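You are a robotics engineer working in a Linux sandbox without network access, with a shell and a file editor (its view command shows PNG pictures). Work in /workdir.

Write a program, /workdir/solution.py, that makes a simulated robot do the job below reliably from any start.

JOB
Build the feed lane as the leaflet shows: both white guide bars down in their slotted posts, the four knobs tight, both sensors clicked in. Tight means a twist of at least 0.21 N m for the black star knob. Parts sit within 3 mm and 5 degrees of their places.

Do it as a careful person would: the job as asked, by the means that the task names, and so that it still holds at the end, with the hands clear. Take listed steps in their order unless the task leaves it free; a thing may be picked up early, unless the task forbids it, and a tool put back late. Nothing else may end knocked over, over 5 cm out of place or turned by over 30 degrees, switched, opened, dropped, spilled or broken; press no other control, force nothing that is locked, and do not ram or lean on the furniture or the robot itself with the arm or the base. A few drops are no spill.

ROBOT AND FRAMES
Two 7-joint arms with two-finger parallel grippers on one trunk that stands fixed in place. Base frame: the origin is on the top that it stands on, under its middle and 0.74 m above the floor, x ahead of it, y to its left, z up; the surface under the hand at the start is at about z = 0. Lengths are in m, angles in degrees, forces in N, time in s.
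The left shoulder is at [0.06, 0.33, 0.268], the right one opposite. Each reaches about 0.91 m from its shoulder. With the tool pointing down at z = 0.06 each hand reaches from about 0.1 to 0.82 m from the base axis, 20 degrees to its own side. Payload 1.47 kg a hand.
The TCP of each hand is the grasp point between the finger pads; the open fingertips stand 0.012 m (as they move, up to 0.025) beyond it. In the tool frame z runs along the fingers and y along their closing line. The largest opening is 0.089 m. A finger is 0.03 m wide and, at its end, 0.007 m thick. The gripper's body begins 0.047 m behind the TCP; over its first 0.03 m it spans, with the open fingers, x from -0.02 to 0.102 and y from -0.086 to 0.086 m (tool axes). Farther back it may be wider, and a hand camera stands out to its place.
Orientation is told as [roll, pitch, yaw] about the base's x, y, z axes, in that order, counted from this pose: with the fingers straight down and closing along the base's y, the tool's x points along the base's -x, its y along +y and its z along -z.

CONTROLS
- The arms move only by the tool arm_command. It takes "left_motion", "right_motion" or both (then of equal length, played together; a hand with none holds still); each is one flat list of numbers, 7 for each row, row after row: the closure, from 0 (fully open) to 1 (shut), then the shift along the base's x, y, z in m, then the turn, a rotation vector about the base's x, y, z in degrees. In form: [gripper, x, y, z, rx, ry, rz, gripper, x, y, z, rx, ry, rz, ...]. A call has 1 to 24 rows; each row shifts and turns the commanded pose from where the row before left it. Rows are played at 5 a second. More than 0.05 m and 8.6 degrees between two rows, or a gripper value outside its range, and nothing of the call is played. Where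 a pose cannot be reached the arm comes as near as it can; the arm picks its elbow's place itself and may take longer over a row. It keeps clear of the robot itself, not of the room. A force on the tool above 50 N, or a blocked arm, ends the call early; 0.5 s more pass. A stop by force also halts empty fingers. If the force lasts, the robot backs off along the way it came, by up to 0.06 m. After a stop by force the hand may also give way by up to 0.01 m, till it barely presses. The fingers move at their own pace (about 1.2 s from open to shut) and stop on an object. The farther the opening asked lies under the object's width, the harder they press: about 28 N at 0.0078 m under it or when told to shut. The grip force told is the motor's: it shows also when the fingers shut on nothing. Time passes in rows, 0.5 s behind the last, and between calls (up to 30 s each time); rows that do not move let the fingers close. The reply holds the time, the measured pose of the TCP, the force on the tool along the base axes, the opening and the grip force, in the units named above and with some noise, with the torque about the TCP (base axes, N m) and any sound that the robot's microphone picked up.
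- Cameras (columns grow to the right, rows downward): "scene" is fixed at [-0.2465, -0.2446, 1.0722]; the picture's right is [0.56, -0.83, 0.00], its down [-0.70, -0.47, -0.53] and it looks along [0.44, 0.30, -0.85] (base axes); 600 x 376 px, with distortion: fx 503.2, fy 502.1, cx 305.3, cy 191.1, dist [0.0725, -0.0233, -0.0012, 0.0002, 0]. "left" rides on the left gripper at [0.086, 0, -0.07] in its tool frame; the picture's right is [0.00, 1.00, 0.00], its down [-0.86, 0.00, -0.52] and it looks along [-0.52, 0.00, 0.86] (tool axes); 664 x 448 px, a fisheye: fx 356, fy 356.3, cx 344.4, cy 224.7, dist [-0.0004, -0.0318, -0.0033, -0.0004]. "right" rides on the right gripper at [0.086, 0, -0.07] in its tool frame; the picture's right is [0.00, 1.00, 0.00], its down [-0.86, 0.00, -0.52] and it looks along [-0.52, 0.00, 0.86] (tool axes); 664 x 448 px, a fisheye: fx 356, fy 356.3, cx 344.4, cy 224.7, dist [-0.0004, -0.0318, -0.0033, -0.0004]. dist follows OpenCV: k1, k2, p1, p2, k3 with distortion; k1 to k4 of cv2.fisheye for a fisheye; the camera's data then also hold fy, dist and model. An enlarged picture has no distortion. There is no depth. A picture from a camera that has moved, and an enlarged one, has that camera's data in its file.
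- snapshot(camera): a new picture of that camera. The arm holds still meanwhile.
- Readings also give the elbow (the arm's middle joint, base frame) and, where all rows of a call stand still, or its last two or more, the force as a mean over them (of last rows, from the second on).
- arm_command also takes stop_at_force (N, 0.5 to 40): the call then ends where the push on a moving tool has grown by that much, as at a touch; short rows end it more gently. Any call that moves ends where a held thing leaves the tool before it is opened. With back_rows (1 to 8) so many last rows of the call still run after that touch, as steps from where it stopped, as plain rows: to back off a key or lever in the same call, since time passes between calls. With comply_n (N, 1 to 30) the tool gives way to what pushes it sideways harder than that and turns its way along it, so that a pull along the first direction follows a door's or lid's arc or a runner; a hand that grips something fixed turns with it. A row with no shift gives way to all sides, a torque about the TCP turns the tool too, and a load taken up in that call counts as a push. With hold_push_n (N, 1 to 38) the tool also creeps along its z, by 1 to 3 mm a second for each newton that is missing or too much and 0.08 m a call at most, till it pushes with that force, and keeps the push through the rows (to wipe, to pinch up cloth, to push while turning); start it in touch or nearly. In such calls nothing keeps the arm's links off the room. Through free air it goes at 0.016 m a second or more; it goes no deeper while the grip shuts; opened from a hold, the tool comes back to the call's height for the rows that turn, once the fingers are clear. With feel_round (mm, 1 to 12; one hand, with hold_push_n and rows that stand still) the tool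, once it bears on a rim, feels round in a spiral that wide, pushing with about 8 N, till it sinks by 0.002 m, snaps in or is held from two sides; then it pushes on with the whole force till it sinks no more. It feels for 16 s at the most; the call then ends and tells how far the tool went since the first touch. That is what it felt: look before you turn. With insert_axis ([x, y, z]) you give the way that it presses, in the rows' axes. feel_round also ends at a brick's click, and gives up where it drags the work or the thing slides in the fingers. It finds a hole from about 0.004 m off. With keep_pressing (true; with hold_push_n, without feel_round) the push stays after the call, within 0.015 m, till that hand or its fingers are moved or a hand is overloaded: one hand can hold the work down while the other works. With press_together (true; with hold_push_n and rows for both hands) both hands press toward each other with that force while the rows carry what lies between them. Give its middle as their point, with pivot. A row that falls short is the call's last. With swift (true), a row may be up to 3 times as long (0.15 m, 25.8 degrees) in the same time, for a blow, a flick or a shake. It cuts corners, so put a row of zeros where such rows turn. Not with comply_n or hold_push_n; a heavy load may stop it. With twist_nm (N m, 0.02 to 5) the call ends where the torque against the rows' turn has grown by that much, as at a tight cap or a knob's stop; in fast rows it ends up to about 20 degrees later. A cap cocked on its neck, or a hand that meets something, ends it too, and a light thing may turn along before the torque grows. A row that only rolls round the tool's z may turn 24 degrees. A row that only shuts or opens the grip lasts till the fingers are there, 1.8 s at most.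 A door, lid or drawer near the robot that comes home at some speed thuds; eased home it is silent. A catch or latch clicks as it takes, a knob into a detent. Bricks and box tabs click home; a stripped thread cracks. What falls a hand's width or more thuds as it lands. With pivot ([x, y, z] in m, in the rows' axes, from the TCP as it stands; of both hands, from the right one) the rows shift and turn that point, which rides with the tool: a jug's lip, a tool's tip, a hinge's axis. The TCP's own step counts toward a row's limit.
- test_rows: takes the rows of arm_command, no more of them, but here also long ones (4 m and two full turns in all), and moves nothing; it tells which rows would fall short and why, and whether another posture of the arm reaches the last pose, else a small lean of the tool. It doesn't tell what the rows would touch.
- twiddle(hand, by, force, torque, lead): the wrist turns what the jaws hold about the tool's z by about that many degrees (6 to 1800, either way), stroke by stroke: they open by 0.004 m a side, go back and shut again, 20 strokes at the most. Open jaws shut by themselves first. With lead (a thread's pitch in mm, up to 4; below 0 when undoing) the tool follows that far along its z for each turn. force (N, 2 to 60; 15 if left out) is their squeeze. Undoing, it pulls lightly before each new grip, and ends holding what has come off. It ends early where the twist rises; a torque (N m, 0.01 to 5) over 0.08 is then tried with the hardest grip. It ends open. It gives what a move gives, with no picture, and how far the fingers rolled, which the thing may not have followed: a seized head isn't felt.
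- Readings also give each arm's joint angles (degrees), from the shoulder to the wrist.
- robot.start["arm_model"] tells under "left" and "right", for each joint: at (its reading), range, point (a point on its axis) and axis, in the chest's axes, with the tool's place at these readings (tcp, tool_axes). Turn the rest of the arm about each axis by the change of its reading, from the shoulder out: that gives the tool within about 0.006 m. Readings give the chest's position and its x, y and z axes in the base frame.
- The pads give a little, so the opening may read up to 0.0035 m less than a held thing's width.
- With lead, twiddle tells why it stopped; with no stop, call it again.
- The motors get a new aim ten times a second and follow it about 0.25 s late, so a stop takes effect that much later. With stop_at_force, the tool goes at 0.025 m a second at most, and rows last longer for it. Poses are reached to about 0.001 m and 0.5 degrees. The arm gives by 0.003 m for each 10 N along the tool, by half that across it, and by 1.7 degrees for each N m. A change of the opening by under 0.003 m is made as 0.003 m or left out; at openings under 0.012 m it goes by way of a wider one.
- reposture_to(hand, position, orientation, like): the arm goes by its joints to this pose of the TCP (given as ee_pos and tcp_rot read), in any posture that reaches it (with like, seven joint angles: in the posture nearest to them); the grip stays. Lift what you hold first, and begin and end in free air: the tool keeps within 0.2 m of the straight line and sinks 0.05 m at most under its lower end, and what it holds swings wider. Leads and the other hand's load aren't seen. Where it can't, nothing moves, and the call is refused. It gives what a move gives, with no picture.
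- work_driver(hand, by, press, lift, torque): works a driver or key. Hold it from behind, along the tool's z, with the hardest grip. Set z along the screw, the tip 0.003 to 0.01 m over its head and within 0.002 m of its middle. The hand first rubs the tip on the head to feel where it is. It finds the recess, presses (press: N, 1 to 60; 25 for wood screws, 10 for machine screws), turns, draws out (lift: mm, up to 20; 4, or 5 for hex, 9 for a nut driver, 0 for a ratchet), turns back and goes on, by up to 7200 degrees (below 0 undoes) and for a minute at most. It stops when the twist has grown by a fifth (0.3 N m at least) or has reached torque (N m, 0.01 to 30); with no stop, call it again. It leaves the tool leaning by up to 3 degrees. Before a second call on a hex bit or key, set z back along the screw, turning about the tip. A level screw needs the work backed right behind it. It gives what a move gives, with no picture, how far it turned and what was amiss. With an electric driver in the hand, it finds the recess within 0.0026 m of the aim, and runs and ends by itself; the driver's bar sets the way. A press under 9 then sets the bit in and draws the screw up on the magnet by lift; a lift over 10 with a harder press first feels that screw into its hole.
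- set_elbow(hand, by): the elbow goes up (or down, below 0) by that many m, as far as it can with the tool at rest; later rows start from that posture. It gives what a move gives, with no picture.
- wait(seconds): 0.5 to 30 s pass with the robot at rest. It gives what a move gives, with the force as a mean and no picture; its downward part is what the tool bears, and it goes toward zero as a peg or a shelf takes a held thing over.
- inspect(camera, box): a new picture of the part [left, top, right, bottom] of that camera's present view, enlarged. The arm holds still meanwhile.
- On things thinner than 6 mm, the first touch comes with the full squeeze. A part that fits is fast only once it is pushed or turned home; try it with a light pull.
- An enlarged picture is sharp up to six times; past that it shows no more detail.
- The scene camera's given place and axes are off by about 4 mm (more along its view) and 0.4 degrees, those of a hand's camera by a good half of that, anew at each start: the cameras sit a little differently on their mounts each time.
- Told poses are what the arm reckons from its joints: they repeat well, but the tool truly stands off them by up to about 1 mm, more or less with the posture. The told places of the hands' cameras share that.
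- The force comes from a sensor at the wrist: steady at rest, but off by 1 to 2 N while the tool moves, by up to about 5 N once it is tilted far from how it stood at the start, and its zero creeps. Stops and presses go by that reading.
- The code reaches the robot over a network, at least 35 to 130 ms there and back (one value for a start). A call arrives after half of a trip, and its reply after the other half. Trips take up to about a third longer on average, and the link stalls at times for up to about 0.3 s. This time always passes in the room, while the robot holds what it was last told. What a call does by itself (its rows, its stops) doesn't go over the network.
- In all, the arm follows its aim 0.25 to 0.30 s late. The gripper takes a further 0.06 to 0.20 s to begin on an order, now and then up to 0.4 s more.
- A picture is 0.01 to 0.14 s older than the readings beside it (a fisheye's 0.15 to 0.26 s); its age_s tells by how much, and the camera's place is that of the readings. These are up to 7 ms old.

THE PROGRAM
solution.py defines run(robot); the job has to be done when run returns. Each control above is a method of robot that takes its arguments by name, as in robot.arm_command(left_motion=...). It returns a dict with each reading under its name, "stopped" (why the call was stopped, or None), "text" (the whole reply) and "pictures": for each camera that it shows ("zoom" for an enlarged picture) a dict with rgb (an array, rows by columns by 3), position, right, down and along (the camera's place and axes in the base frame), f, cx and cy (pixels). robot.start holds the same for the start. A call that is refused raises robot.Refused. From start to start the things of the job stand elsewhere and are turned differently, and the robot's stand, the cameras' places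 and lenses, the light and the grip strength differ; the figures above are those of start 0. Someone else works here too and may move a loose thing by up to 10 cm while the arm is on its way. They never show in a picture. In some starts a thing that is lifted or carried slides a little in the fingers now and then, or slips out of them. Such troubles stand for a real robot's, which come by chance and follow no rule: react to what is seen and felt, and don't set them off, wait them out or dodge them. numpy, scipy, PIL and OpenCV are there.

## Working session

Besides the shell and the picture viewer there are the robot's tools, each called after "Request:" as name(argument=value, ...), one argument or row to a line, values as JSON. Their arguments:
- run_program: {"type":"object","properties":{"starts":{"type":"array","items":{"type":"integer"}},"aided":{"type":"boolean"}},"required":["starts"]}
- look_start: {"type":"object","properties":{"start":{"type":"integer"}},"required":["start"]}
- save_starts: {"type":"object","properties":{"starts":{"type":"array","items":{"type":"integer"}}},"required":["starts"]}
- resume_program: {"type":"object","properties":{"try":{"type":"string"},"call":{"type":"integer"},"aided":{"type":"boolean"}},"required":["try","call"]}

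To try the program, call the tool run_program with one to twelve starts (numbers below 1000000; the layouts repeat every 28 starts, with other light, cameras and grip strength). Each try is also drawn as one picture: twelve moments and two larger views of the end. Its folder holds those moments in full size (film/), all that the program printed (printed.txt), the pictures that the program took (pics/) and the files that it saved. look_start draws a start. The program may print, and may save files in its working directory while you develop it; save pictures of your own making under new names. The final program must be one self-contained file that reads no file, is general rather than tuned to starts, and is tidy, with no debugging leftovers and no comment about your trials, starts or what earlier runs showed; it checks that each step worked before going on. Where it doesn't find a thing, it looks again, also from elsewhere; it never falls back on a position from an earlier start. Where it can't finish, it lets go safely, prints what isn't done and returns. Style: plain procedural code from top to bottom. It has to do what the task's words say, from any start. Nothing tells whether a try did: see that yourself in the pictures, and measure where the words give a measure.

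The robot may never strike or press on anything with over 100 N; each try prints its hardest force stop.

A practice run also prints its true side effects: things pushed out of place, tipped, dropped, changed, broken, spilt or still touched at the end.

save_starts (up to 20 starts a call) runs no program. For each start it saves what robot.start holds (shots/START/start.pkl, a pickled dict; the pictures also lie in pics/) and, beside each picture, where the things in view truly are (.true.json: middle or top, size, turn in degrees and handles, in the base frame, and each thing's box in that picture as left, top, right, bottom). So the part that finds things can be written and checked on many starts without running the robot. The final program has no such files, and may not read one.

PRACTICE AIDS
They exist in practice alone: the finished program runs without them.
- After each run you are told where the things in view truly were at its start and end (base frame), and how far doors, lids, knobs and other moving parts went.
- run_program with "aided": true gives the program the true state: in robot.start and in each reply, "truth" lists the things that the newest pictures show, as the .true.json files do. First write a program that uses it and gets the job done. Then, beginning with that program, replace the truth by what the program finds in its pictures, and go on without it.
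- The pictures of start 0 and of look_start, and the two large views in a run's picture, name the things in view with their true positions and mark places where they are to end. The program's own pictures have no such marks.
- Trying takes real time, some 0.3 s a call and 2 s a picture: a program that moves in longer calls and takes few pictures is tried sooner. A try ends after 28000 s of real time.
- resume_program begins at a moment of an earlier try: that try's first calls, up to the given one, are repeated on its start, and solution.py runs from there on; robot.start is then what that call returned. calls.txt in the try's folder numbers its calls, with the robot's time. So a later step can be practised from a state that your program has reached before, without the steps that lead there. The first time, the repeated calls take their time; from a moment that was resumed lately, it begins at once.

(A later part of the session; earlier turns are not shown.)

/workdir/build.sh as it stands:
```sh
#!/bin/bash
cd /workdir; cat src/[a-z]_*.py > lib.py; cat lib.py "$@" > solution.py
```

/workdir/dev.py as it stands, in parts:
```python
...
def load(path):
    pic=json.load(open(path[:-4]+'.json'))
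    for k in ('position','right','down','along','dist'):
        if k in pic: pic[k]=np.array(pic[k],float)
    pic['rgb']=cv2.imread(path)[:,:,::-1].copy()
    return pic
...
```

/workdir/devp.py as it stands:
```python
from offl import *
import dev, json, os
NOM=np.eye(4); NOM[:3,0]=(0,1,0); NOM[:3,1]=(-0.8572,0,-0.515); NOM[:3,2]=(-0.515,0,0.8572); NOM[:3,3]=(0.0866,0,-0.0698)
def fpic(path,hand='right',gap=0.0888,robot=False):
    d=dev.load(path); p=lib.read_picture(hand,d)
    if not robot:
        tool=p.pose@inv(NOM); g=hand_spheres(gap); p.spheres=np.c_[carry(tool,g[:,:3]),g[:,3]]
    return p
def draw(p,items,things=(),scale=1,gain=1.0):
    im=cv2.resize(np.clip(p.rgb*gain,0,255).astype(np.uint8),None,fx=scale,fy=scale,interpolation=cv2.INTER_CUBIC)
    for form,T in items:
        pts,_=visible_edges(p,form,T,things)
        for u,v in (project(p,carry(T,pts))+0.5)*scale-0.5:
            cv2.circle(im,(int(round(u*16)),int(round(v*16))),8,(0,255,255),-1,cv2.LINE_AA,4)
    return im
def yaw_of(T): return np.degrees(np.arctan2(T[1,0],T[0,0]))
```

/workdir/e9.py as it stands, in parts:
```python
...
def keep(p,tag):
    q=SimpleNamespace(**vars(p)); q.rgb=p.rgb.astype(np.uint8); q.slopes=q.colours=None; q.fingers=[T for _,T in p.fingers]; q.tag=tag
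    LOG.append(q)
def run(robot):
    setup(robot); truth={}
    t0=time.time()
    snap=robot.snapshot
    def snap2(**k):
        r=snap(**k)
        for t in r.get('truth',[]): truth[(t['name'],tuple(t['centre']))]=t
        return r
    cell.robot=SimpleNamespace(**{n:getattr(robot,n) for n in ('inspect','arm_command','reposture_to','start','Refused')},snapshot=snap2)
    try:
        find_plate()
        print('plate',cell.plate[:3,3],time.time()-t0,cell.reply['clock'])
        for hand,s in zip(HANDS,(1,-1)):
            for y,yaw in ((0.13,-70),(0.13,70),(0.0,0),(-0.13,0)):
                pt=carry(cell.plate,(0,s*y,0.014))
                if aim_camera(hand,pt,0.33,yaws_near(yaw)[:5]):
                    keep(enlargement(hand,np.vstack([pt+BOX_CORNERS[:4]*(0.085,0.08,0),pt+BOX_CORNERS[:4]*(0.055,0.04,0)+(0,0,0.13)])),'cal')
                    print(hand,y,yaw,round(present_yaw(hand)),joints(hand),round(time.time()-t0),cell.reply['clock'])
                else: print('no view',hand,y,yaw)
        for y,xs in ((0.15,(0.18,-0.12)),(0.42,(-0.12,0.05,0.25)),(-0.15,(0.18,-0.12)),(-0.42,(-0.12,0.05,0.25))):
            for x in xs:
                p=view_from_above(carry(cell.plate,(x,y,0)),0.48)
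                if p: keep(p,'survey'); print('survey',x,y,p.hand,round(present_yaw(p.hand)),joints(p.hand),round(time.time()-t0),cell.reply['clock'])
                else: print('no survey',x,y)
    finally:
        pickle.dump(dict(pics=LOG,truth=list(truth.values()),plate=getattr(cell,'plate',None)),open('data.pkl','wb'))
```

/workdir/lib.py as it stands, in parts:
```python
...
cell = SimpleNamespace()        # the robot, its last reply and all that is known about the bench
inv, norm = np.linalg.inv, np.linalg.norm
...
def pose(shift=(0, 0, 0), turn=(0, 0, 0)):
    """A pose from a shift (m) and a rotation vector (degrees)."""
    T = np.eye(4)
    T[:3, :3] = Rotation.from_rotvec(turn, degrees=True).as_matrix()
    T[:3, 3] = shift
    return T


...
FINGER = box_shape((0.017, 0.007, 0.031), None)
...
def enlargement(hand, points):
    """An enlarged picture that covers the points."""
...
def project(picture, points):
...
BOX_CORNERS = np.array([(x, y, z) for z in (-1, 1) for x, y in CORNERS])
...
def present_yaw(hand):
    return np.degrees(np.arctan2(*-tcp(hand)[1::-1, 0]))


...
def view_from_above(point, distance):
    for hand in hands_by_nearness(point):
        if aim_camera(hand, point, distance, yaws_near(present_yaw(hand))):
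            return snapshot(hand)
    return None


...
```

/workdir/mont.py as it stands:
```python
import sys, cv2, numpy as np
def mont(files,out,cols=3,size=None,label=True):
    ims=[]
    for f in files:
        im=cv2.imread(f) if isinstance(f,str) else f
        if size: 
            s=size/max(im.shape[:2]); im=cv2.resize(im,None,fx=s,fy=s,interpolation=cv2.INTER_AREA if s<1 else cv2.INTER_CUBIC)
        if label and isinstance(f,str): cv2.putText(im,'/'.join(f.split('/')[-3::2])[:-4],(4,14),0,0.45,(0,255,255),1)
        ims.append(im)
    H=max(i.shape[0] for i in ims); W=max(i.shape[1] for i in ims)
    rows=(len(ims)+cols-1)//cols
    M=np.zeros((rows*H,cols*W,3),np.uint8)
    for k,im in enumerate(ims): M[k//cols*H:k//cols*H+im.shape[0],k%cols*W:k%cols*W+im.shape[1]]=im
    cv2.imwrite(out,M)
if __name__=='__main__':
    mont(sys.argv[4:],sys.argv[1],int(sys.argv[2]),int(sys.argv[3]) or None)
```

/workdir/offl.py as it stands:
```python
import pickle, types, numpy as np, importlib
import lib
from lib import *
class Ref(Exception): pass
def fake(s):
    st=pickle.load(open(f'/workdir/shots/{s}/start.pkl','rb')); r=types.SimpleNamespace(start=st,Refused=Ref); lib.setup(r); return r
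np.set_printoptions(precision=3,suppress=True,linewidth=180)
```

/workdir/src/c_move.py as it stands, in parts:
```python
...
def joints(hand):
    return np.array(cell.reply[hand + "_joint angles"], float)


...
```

Request:
run_program(
  starts=[0,6],
  aided=true,
)

```text
start 0: the program ran to its end; ended at 117 s after 87 calls; force stops 0; side effects: none; picture: runs/012_start0/film.png
truly, at the start (base frame, m): green slide strip middle [0.367, 0.18, 0.008], turned -90.0 degrees; white guide bar middle [0.233, 0.433, 0.05], turned 2.0 degrees; blue bridge middle [0.428, 0.612, 0.006], turned 104.0 degrees; green slide strip middle [0.417, 0.207, 0.008], turned -85.0 degrees; white guide bar middle [0.269, -0.054, 0.05], turned -8.0 degrees; blue bridge middle [0.494, -0.204, 0.006], turned 174.0 degrees; slotted post middle [0.112, 0.492, 0.052], turned -124.0 degrees; slotted post middle [0.395, 0.532, 0.052], turned -27.0 degrees; slotted post middle [0.264, -0.287, 0.052], turned -108.0 degrees; slotted post middle [0.123, 0.104, 0.052], turned -118.0 degrees; red stop block middle [0.293, 0.515, 0.028], turned 156.0 degrees; orange sensor middle [0.098, -0.124, 0.013], turned -19.0 degrees; orange sensor middle [0.37, -0.177, 0.013], turned -68.0 degrees; black star knob middle [0.015, 0.475, 0.012], turned 2.0 degrees; black star knob middle [0.216, 0.593, 0.012], turned -120.0 degrees; black star knob middle [0.093, 0.027, 0.012], turned 155.0 degrees
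truly, at the end (base frame, m): green slide strip middle [0.367, 0.18, 0.008], turned -90.0 degrees; white guide bar middle [0.233, 0.433, 0.05], turned 2.0 degrees; blue bridge middle [0.428, 0.612, 0.006], turned 104.0 degrees; green slide strip middle [0.417, 0.207, 0.008], turned -85.0 degrees; white guide bar middle [0.269, -0.054, 0.05], turned -8.0 degrees; blue bridge middle [0.494, -0.204, 0.006], turned 174.0 degrees; slotted post middle [0.112, 0.492, 0.052], turned -124.0 degrees; slotted post middle [0.395, 0.532, 0.052], turned -27.0 degrees; slotted post middle [0.264, -0.287, 0.052], turned -108.0 degrees; slotted post middle [0.123, 0.104, 0.052], turned -118.0 degrees; red stop block middle [0.293, 0.515, 0.028], turned 156.0 degrees; orange sensor middle [0.098, -0.124, 0.013], turned -19.0 degrees; orange sensor middle [0.37, -0.177, 0.013], turned -68.0 degrees; black star knob middle [0.216, 0.593, 0.012], turned -120.0 degrees; black star knob middle [0.093, 0.027, 0.012], turned 155.0 degrees; black star knob middle [0.264, -0.121, 0.012], turned -178.0 degrees
plate 0.9346425533294678 [ 0.23637763  0.19934475 -0.00161132] 0.4818329858525129
plate [0.23637763 0.19934475 0.        ] 2.8398799896240234 2.0
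left 0.13 -70 -70 [  5.7 -62.4   0.2 153.6   0.2  88.9 115.9] 7 6.8
left 0.13 70 70 [   2.3  -62.9   -4.8  153.7   -4.2   89.  -109.8] 11 13.7
left 0.0 0 0 [  34.1  -49.9   -0.5  148.8   -0.2   81.1 -146.1] 13 16.0
left -0.13 0 0 [  49.2  -29.8    3.1  137.     1.6   72.8 -128.4] 18 21.8
right 0.13 -70 -70 [ 59.4 -10.9   4.5 120.9   1.   69.8 -46.8] 23 28.3
right 0.13 70 70 [-17.2 -20.1  74.3 113.1  20.2  73.6 160.2] 28 34.8
right 0.0 0 0 [  41.1   20.8   35.4   86.5  -12.2   77.  -102.4] 34 42.6
right -0.13 0 -80 [ 66.5  47.7  19.6  40.9 -14.3  93.  -21. ] 38 48.3
survey 0.18 0.15 left 60 [   2.8  -22.1   -3.4  108.7   -1.2   93.3 -119.9] 51 61.7
survey -0.12 0.15 left 101 [ -8.1 -44.5  -4.3 123.5  -1.3 115.8 -90.7] 54 64.2
survey -0.12 0.42 left 101 [ -68.6  -34.4   -5.9  117.4   -3.4   97.  -153.3] 57 67.9
survey 0.05 0.42 left 101 [ -45.8  -20.2   -3.7  107.    -1.3   93.3 -128.8] 60 71.7
survey 0.25 0.42 left 101 [ -36.6   10.     4.1   74.7   -0.7   95.5 -112. ] 64 75.6
survey 0.18 -0.15 left 101 [ 12.6  -1.1  26.1  88.1   0.4  92.9 -40.7] 71 84.9
survey -0.12 -0.15 left 101 [ 34.1 -38.7  26.7 115.6  16.4  99.6 -21.1] 74 88.9
survey -0.12 -0.42 right -32 [   3.7  -70.5   14.5  127.1   16.2  121.8 -130.9] 93 112.2
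survey 0.05 -0.42 right -32 [   1.5  -43.5   13.9  121.3    9.8  101.2 -134.6] 95 114.3
survey 0.25 -0.42 right -32 [  -0.6   -6.8   14.4   94.2    1.8   92.6 -134.7] 97 116.7

start 6: the program ran to its end; ended at 105 s after 81 calls; force stops 0; side effects: none; picture: runs/012_start6/film.png
truly, at the start (base frame, m): green slide strip middle [0.385, -0.24, 0.008], turned -91.0 degrees; white guide bar middle [0.372, 0.022, 0.05], turned 3.0 degrees; blue bridge middle [0.355, 0.107, 0.006], turned 103.0 degrees; green slide strip middle [0.458, -0.245, 0.008], turned -81.0 degrees; white guide bar middle [0.402, -0.521, 0.05], turned -2.0 degrees; blue bridge middle [0.138, -0.483, 0.006], turned -11.0 degrees; slotted post middle [0.53, 0.132, 0.052], turned -47.0 degrees; slotted post middle [0.38, 0.2, 0.052], turned 18.0 degrees; slotted post middle [0.423, -0.74, 0.052], turned -133.0 degrees; slotted post middle [0.503, -0.603, 0.052], turned 105.0 degrees; red stop block middle [0.461, -0.06, 0.028], turned 48.0 degrees; orange sensor middle [0.335, -0.589, 0.013], turned 133.0 degrees; orange sensor middle [0.295, -0.68, 0.013], turned -157.0 degrees; black star knob middle [0.083, 0.07, 0.012], turned 116.0 degrees; black star knob middle [0.421, 0.266, 0.012], turned 54.0 degrees; black star knob middle [0.09, -0.669, 0.012], turned 177.0 degrees
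truly, at the end (base frame, m): green slide strip middle [0.385, -0.24, 0.008], turned -91.0 degrees; white guide bar middle [0.372, 0.022, 0.05], turned 3.0 degrees; blue bridge middle [0.355, 0.107, 0.006], turned 103.0 degrees; green slide strip middle [0.458, -0.245, 0.008], turned -81.0 degrees; white guide bar middle [0.402, -0.521, 0.05], turned -2.0 degrees; blue bridge middle [0.138, -0.483, 0.006], turned -11.0 degrees; slotted post middle [0.53, 0.132, 0.052], turned -47.0 degrees; slotted post middle [0.38, 0.2, 0.052], turned 18.0 degrees; slotted post middle [0.423, -0.74, 0.052], turned -133.0 degrees; slotted post middle [0.503, -0.603, 0.052], turned 105.0 degrees; red stop block middle [0.461, -0.06, 0.028], turned 48.0 degrees; orange sensor middle [0.335, -0.589, 0.013], turned 133.0 degrees; orange sensor middle [0.295, -0.68, 0.013], turned -157.0 degrees; black star knob middle [0.083, 0.07, 0.012], turned 116.0 degrees; black star knob middle [0.421, 0.266, 0.012], turned 54.0 degrees; black star knob middle [0.07, -0.601, 0.012], turned 134.0 degrees
plate 0.9256682991981506 [ 0.2838918  -0.24942619 -0.0019614 ] 0.3612083567819511
plate [ 0.2838918  -0.24942619  0.        ] 2.454826831817627 2.3
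left 0.13 -70 -70 [  -2.2   41.3   90.3   96.   -41.3   85.7 -158.2] 7 6.5
left 0.13 70 70 [-12.7   9.5  79.  106.7  -9.8  71.9 -40.7] 11 10.5
left 0.0 0 0 [  55.8   33.7   18.1   64.2  -10.    83.3 -107.9] 15 17.2
left -0.13 0 1 [  57.3   31.7   19.4   73.6  -11.6   61.3 -103.1] 17 19.3
right 0.13 -70 -70 [ -15.4  -48.6   -0.8  148.1   -0.5   80.7 -125.8] 30 36.2
right 0.13 70 70 [-12.4 -50.9   3.5 149.2   2.6  81.5  99.3] 35 43.1
right 0.0 0 0 [  22.9  -45.1   -3.3  146.4   -2.4   78.8 -158.9] 41 50.6
right -0.13 0 0 [  38.1  -30.7    2.2  137.7    1.2   73.  -140.4] 44 53.5
survey 0.18 0.15 right 0 [  34.3   -1.9   -4.    89.2    0.    92.8 -149.7] 47 56.9
survey -0.12 0.15 right 0 [ 6.790e+01 -4.090e+01  0.000e+00  1.214e+02 -1.000e-01  9.950e+01
 -1.121e+02] 49 59.5
survey -0.12 0.42 left -79 [ 122.   -64.7  -21.5  124.2  -22.   117.2 -157.2] 53 64.8
survey 0.05 0.42 left -79 [ 74.8 -36.1 -28.5 113.7 -16.5  98.7 149.2] 61 76.5
survey 0.25 0.42 left -79 [ 40.    6.7 -24.7  79.5   2.8  94.5 116.4] 64 79.0
survey 0.18 -0.15 right 0 [  77.3  -37.9  -56.5   98.3  -31.7  102.9 -160.6] 67 82.7
survey -0.12 -0.15 right 0 [  47.9  -76.1  -15.   126.1  -18.3  128.  -147.5] 70 86.0
survey -0.12 -0.42 right 0 [ 27.4 -61.9 -44.7 103.5 -45.9 119.9 154.9] 77 97.6
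survey 0.05 -0.42 right 0 [ 47.3 -40.9 -63.1  91.9 -37.2 105.8 159.2] 80 101.3
survey 0.25 -0.42 right 0 [ 114.   -40.1 -111.6   46.7  -39.9  110.7  159.9] 83 105.4
```

```bash
ls /workdir/runs
```

```text
002_start1
003_start0
004_start0
005_start0
006_start0
007_start4
008_start4
009_start4
010_start4
011_start4
012_start0
012_start6
```

```bash
cd /workdir; cat >> devp.py <<'E'
def data(run):
    d=pickle.load(open(f'/workdir/runs/{run}/data.pkl','rb'))
    for p in d['pics']:
        p.rgb=p.rgb.astype(np.float32); p.fingers=[(FINGER,T) for T in p.fingers]
    return d
from mont import mont
def show(ims,name='m1.png',cols=3,size=None): mont([np.ascontiguousarray(np.clip(i,0,255).astype(np.uint8)[:,:,::-1]) for i in ims],'/workdir/pics/'+name,cols,size)
E
python3 -c "
from devp import *
d=data('012_start6'); show([p.rgb for p in d['pics'] if p.tag=='cal'],'m1.png',4,480); show([p.rgb for p in d['pics'] if p.tag!='cal'],'m2.png',4,480); print(len(d['truth']))"
```

```text
17
```

View /workdir/pics/m1.png

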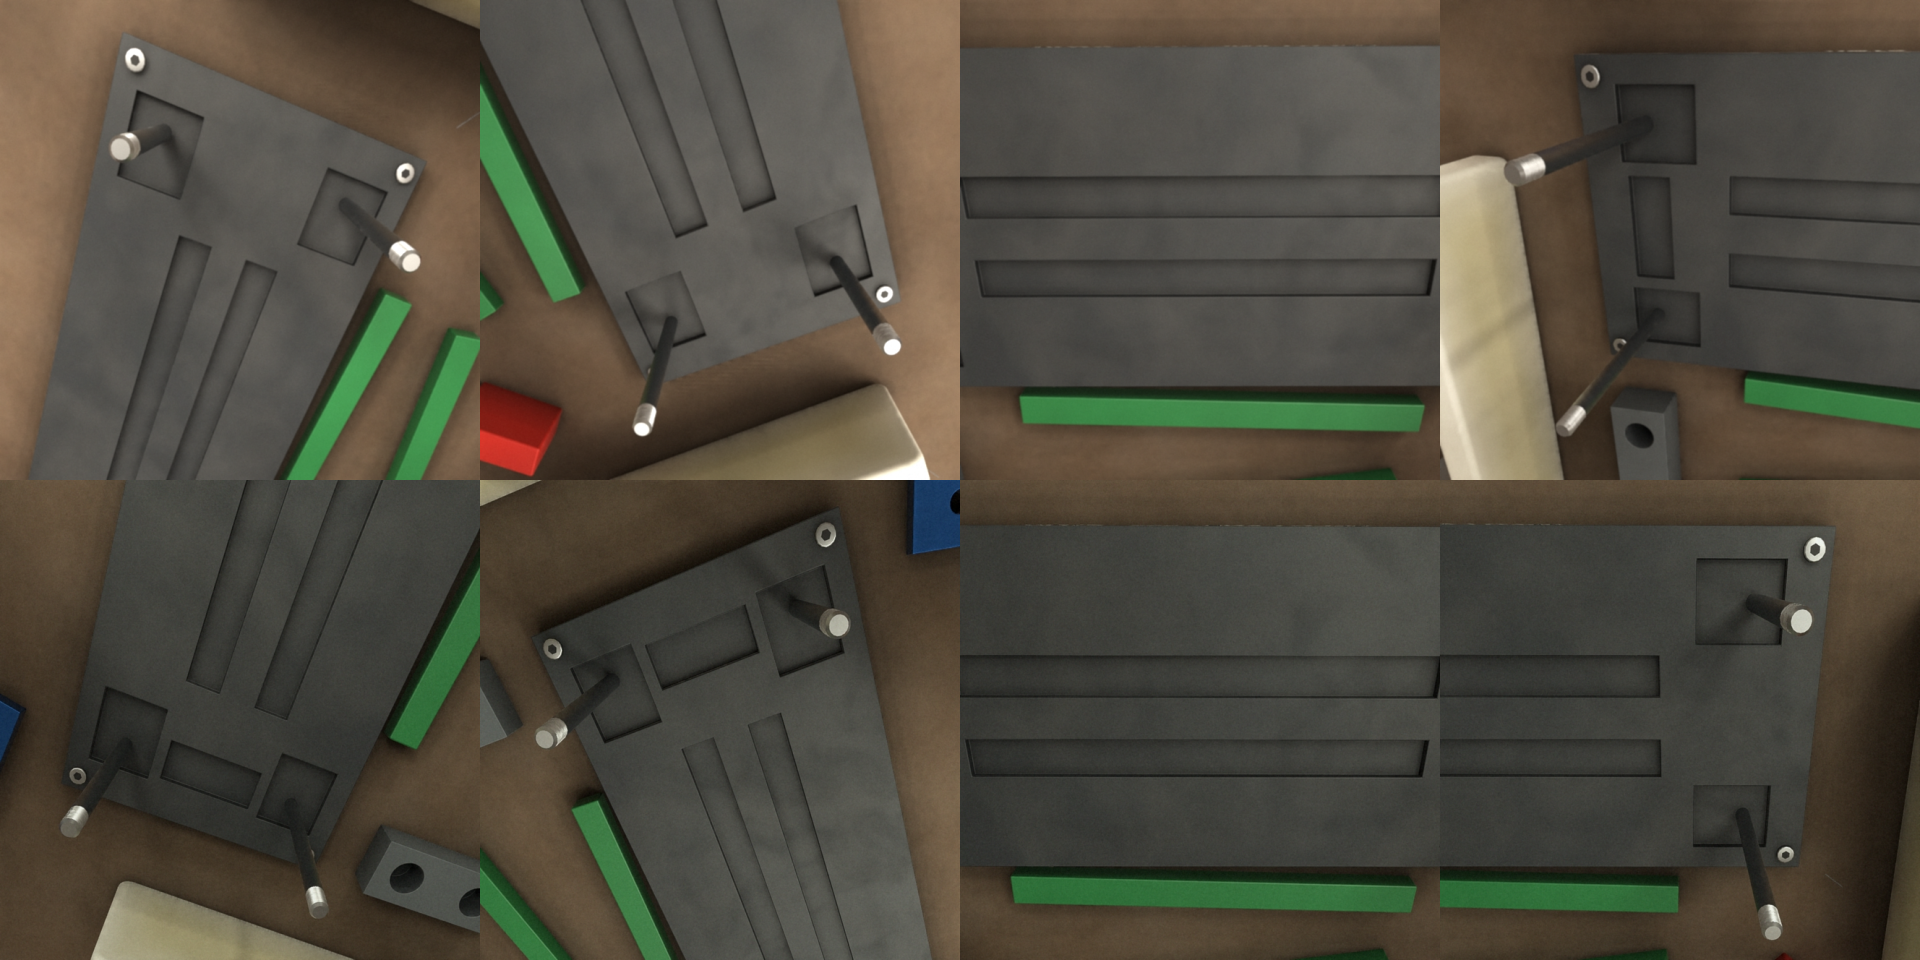

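View /workdir/pics/m2.png

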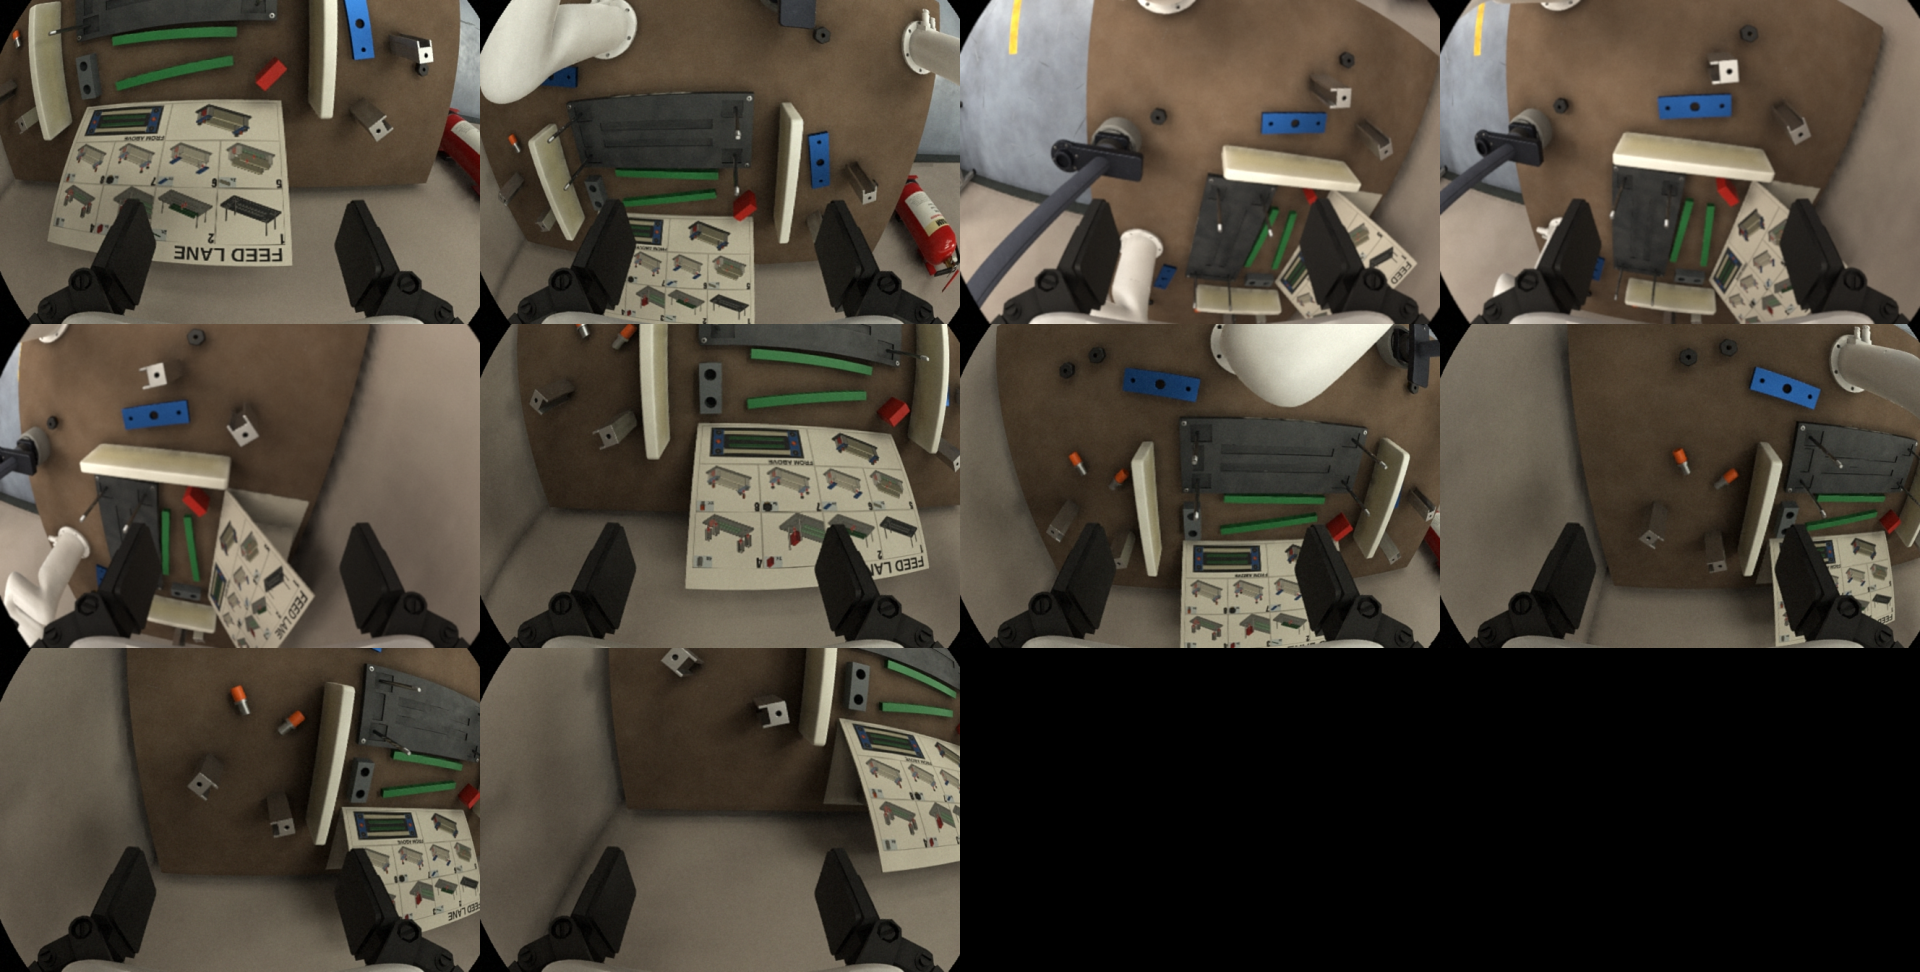

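```bash
cd /workdir; python3 - <<'E'
s=open('e9.py').read()
s=s.replace("""                    print(hand,y,yaw,round(present_yaw(hand)),joints(hand),round(time.time()-t0),cell.reply['clock'])\n""","")
s=s.replace("; print('survey',x,y,p.hand,round(present_yaw(p.hand)),joints(p.hand),round(time.time()-t0),cell.reply['clock'])","")
s=s.replace("        print('plate',cell.plate[:3,3],time.time()-t0,cell.reply['clock'])\n","")
s=s.replace("    finally:","""        ts=sorted(truth.values(),key=lambda t:t['centre'][1]); seen=set()
        for t in ts:
            kind=t['name'].split()[-1]
            if kind in seen and kind!='post' or kind=='strip': continue
            seen.add(kind); c=np.array(t['centre']); p=view_from_above(c,0.26)
            if not p: continue
            keep(p,'close'); keep(enlargement(p.hand,c+BOX_CORNERS*(max(t['size'][:2])*.6,max(t['size'][:2])*.6,t['size'][2]/2)),'zoom '+kind)
            for u in ts:
                e=np.array(u['centre']); uv=project(p,e); k2=u['name'].split()[-1]
                if 0.17<norm((e-p.pose[:3,3])[:2])<0.35 and 60<uv[0]<600 and 30<uv[1]<260 and k2 in('knob','block','sensor','post') and ('o',k2) not in seen:
                    seen.add(('o',k2)); keep(enlargement(p.hand,e+BOX_CORNERS*np.array(u['size']).max()*.55),'zoom '+k2); break
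        print(round(time.time()-t0))
    finally:""")
open('e9.py','w').write(s)
E
./build.sh e9.py
```

```text
(no output)
```

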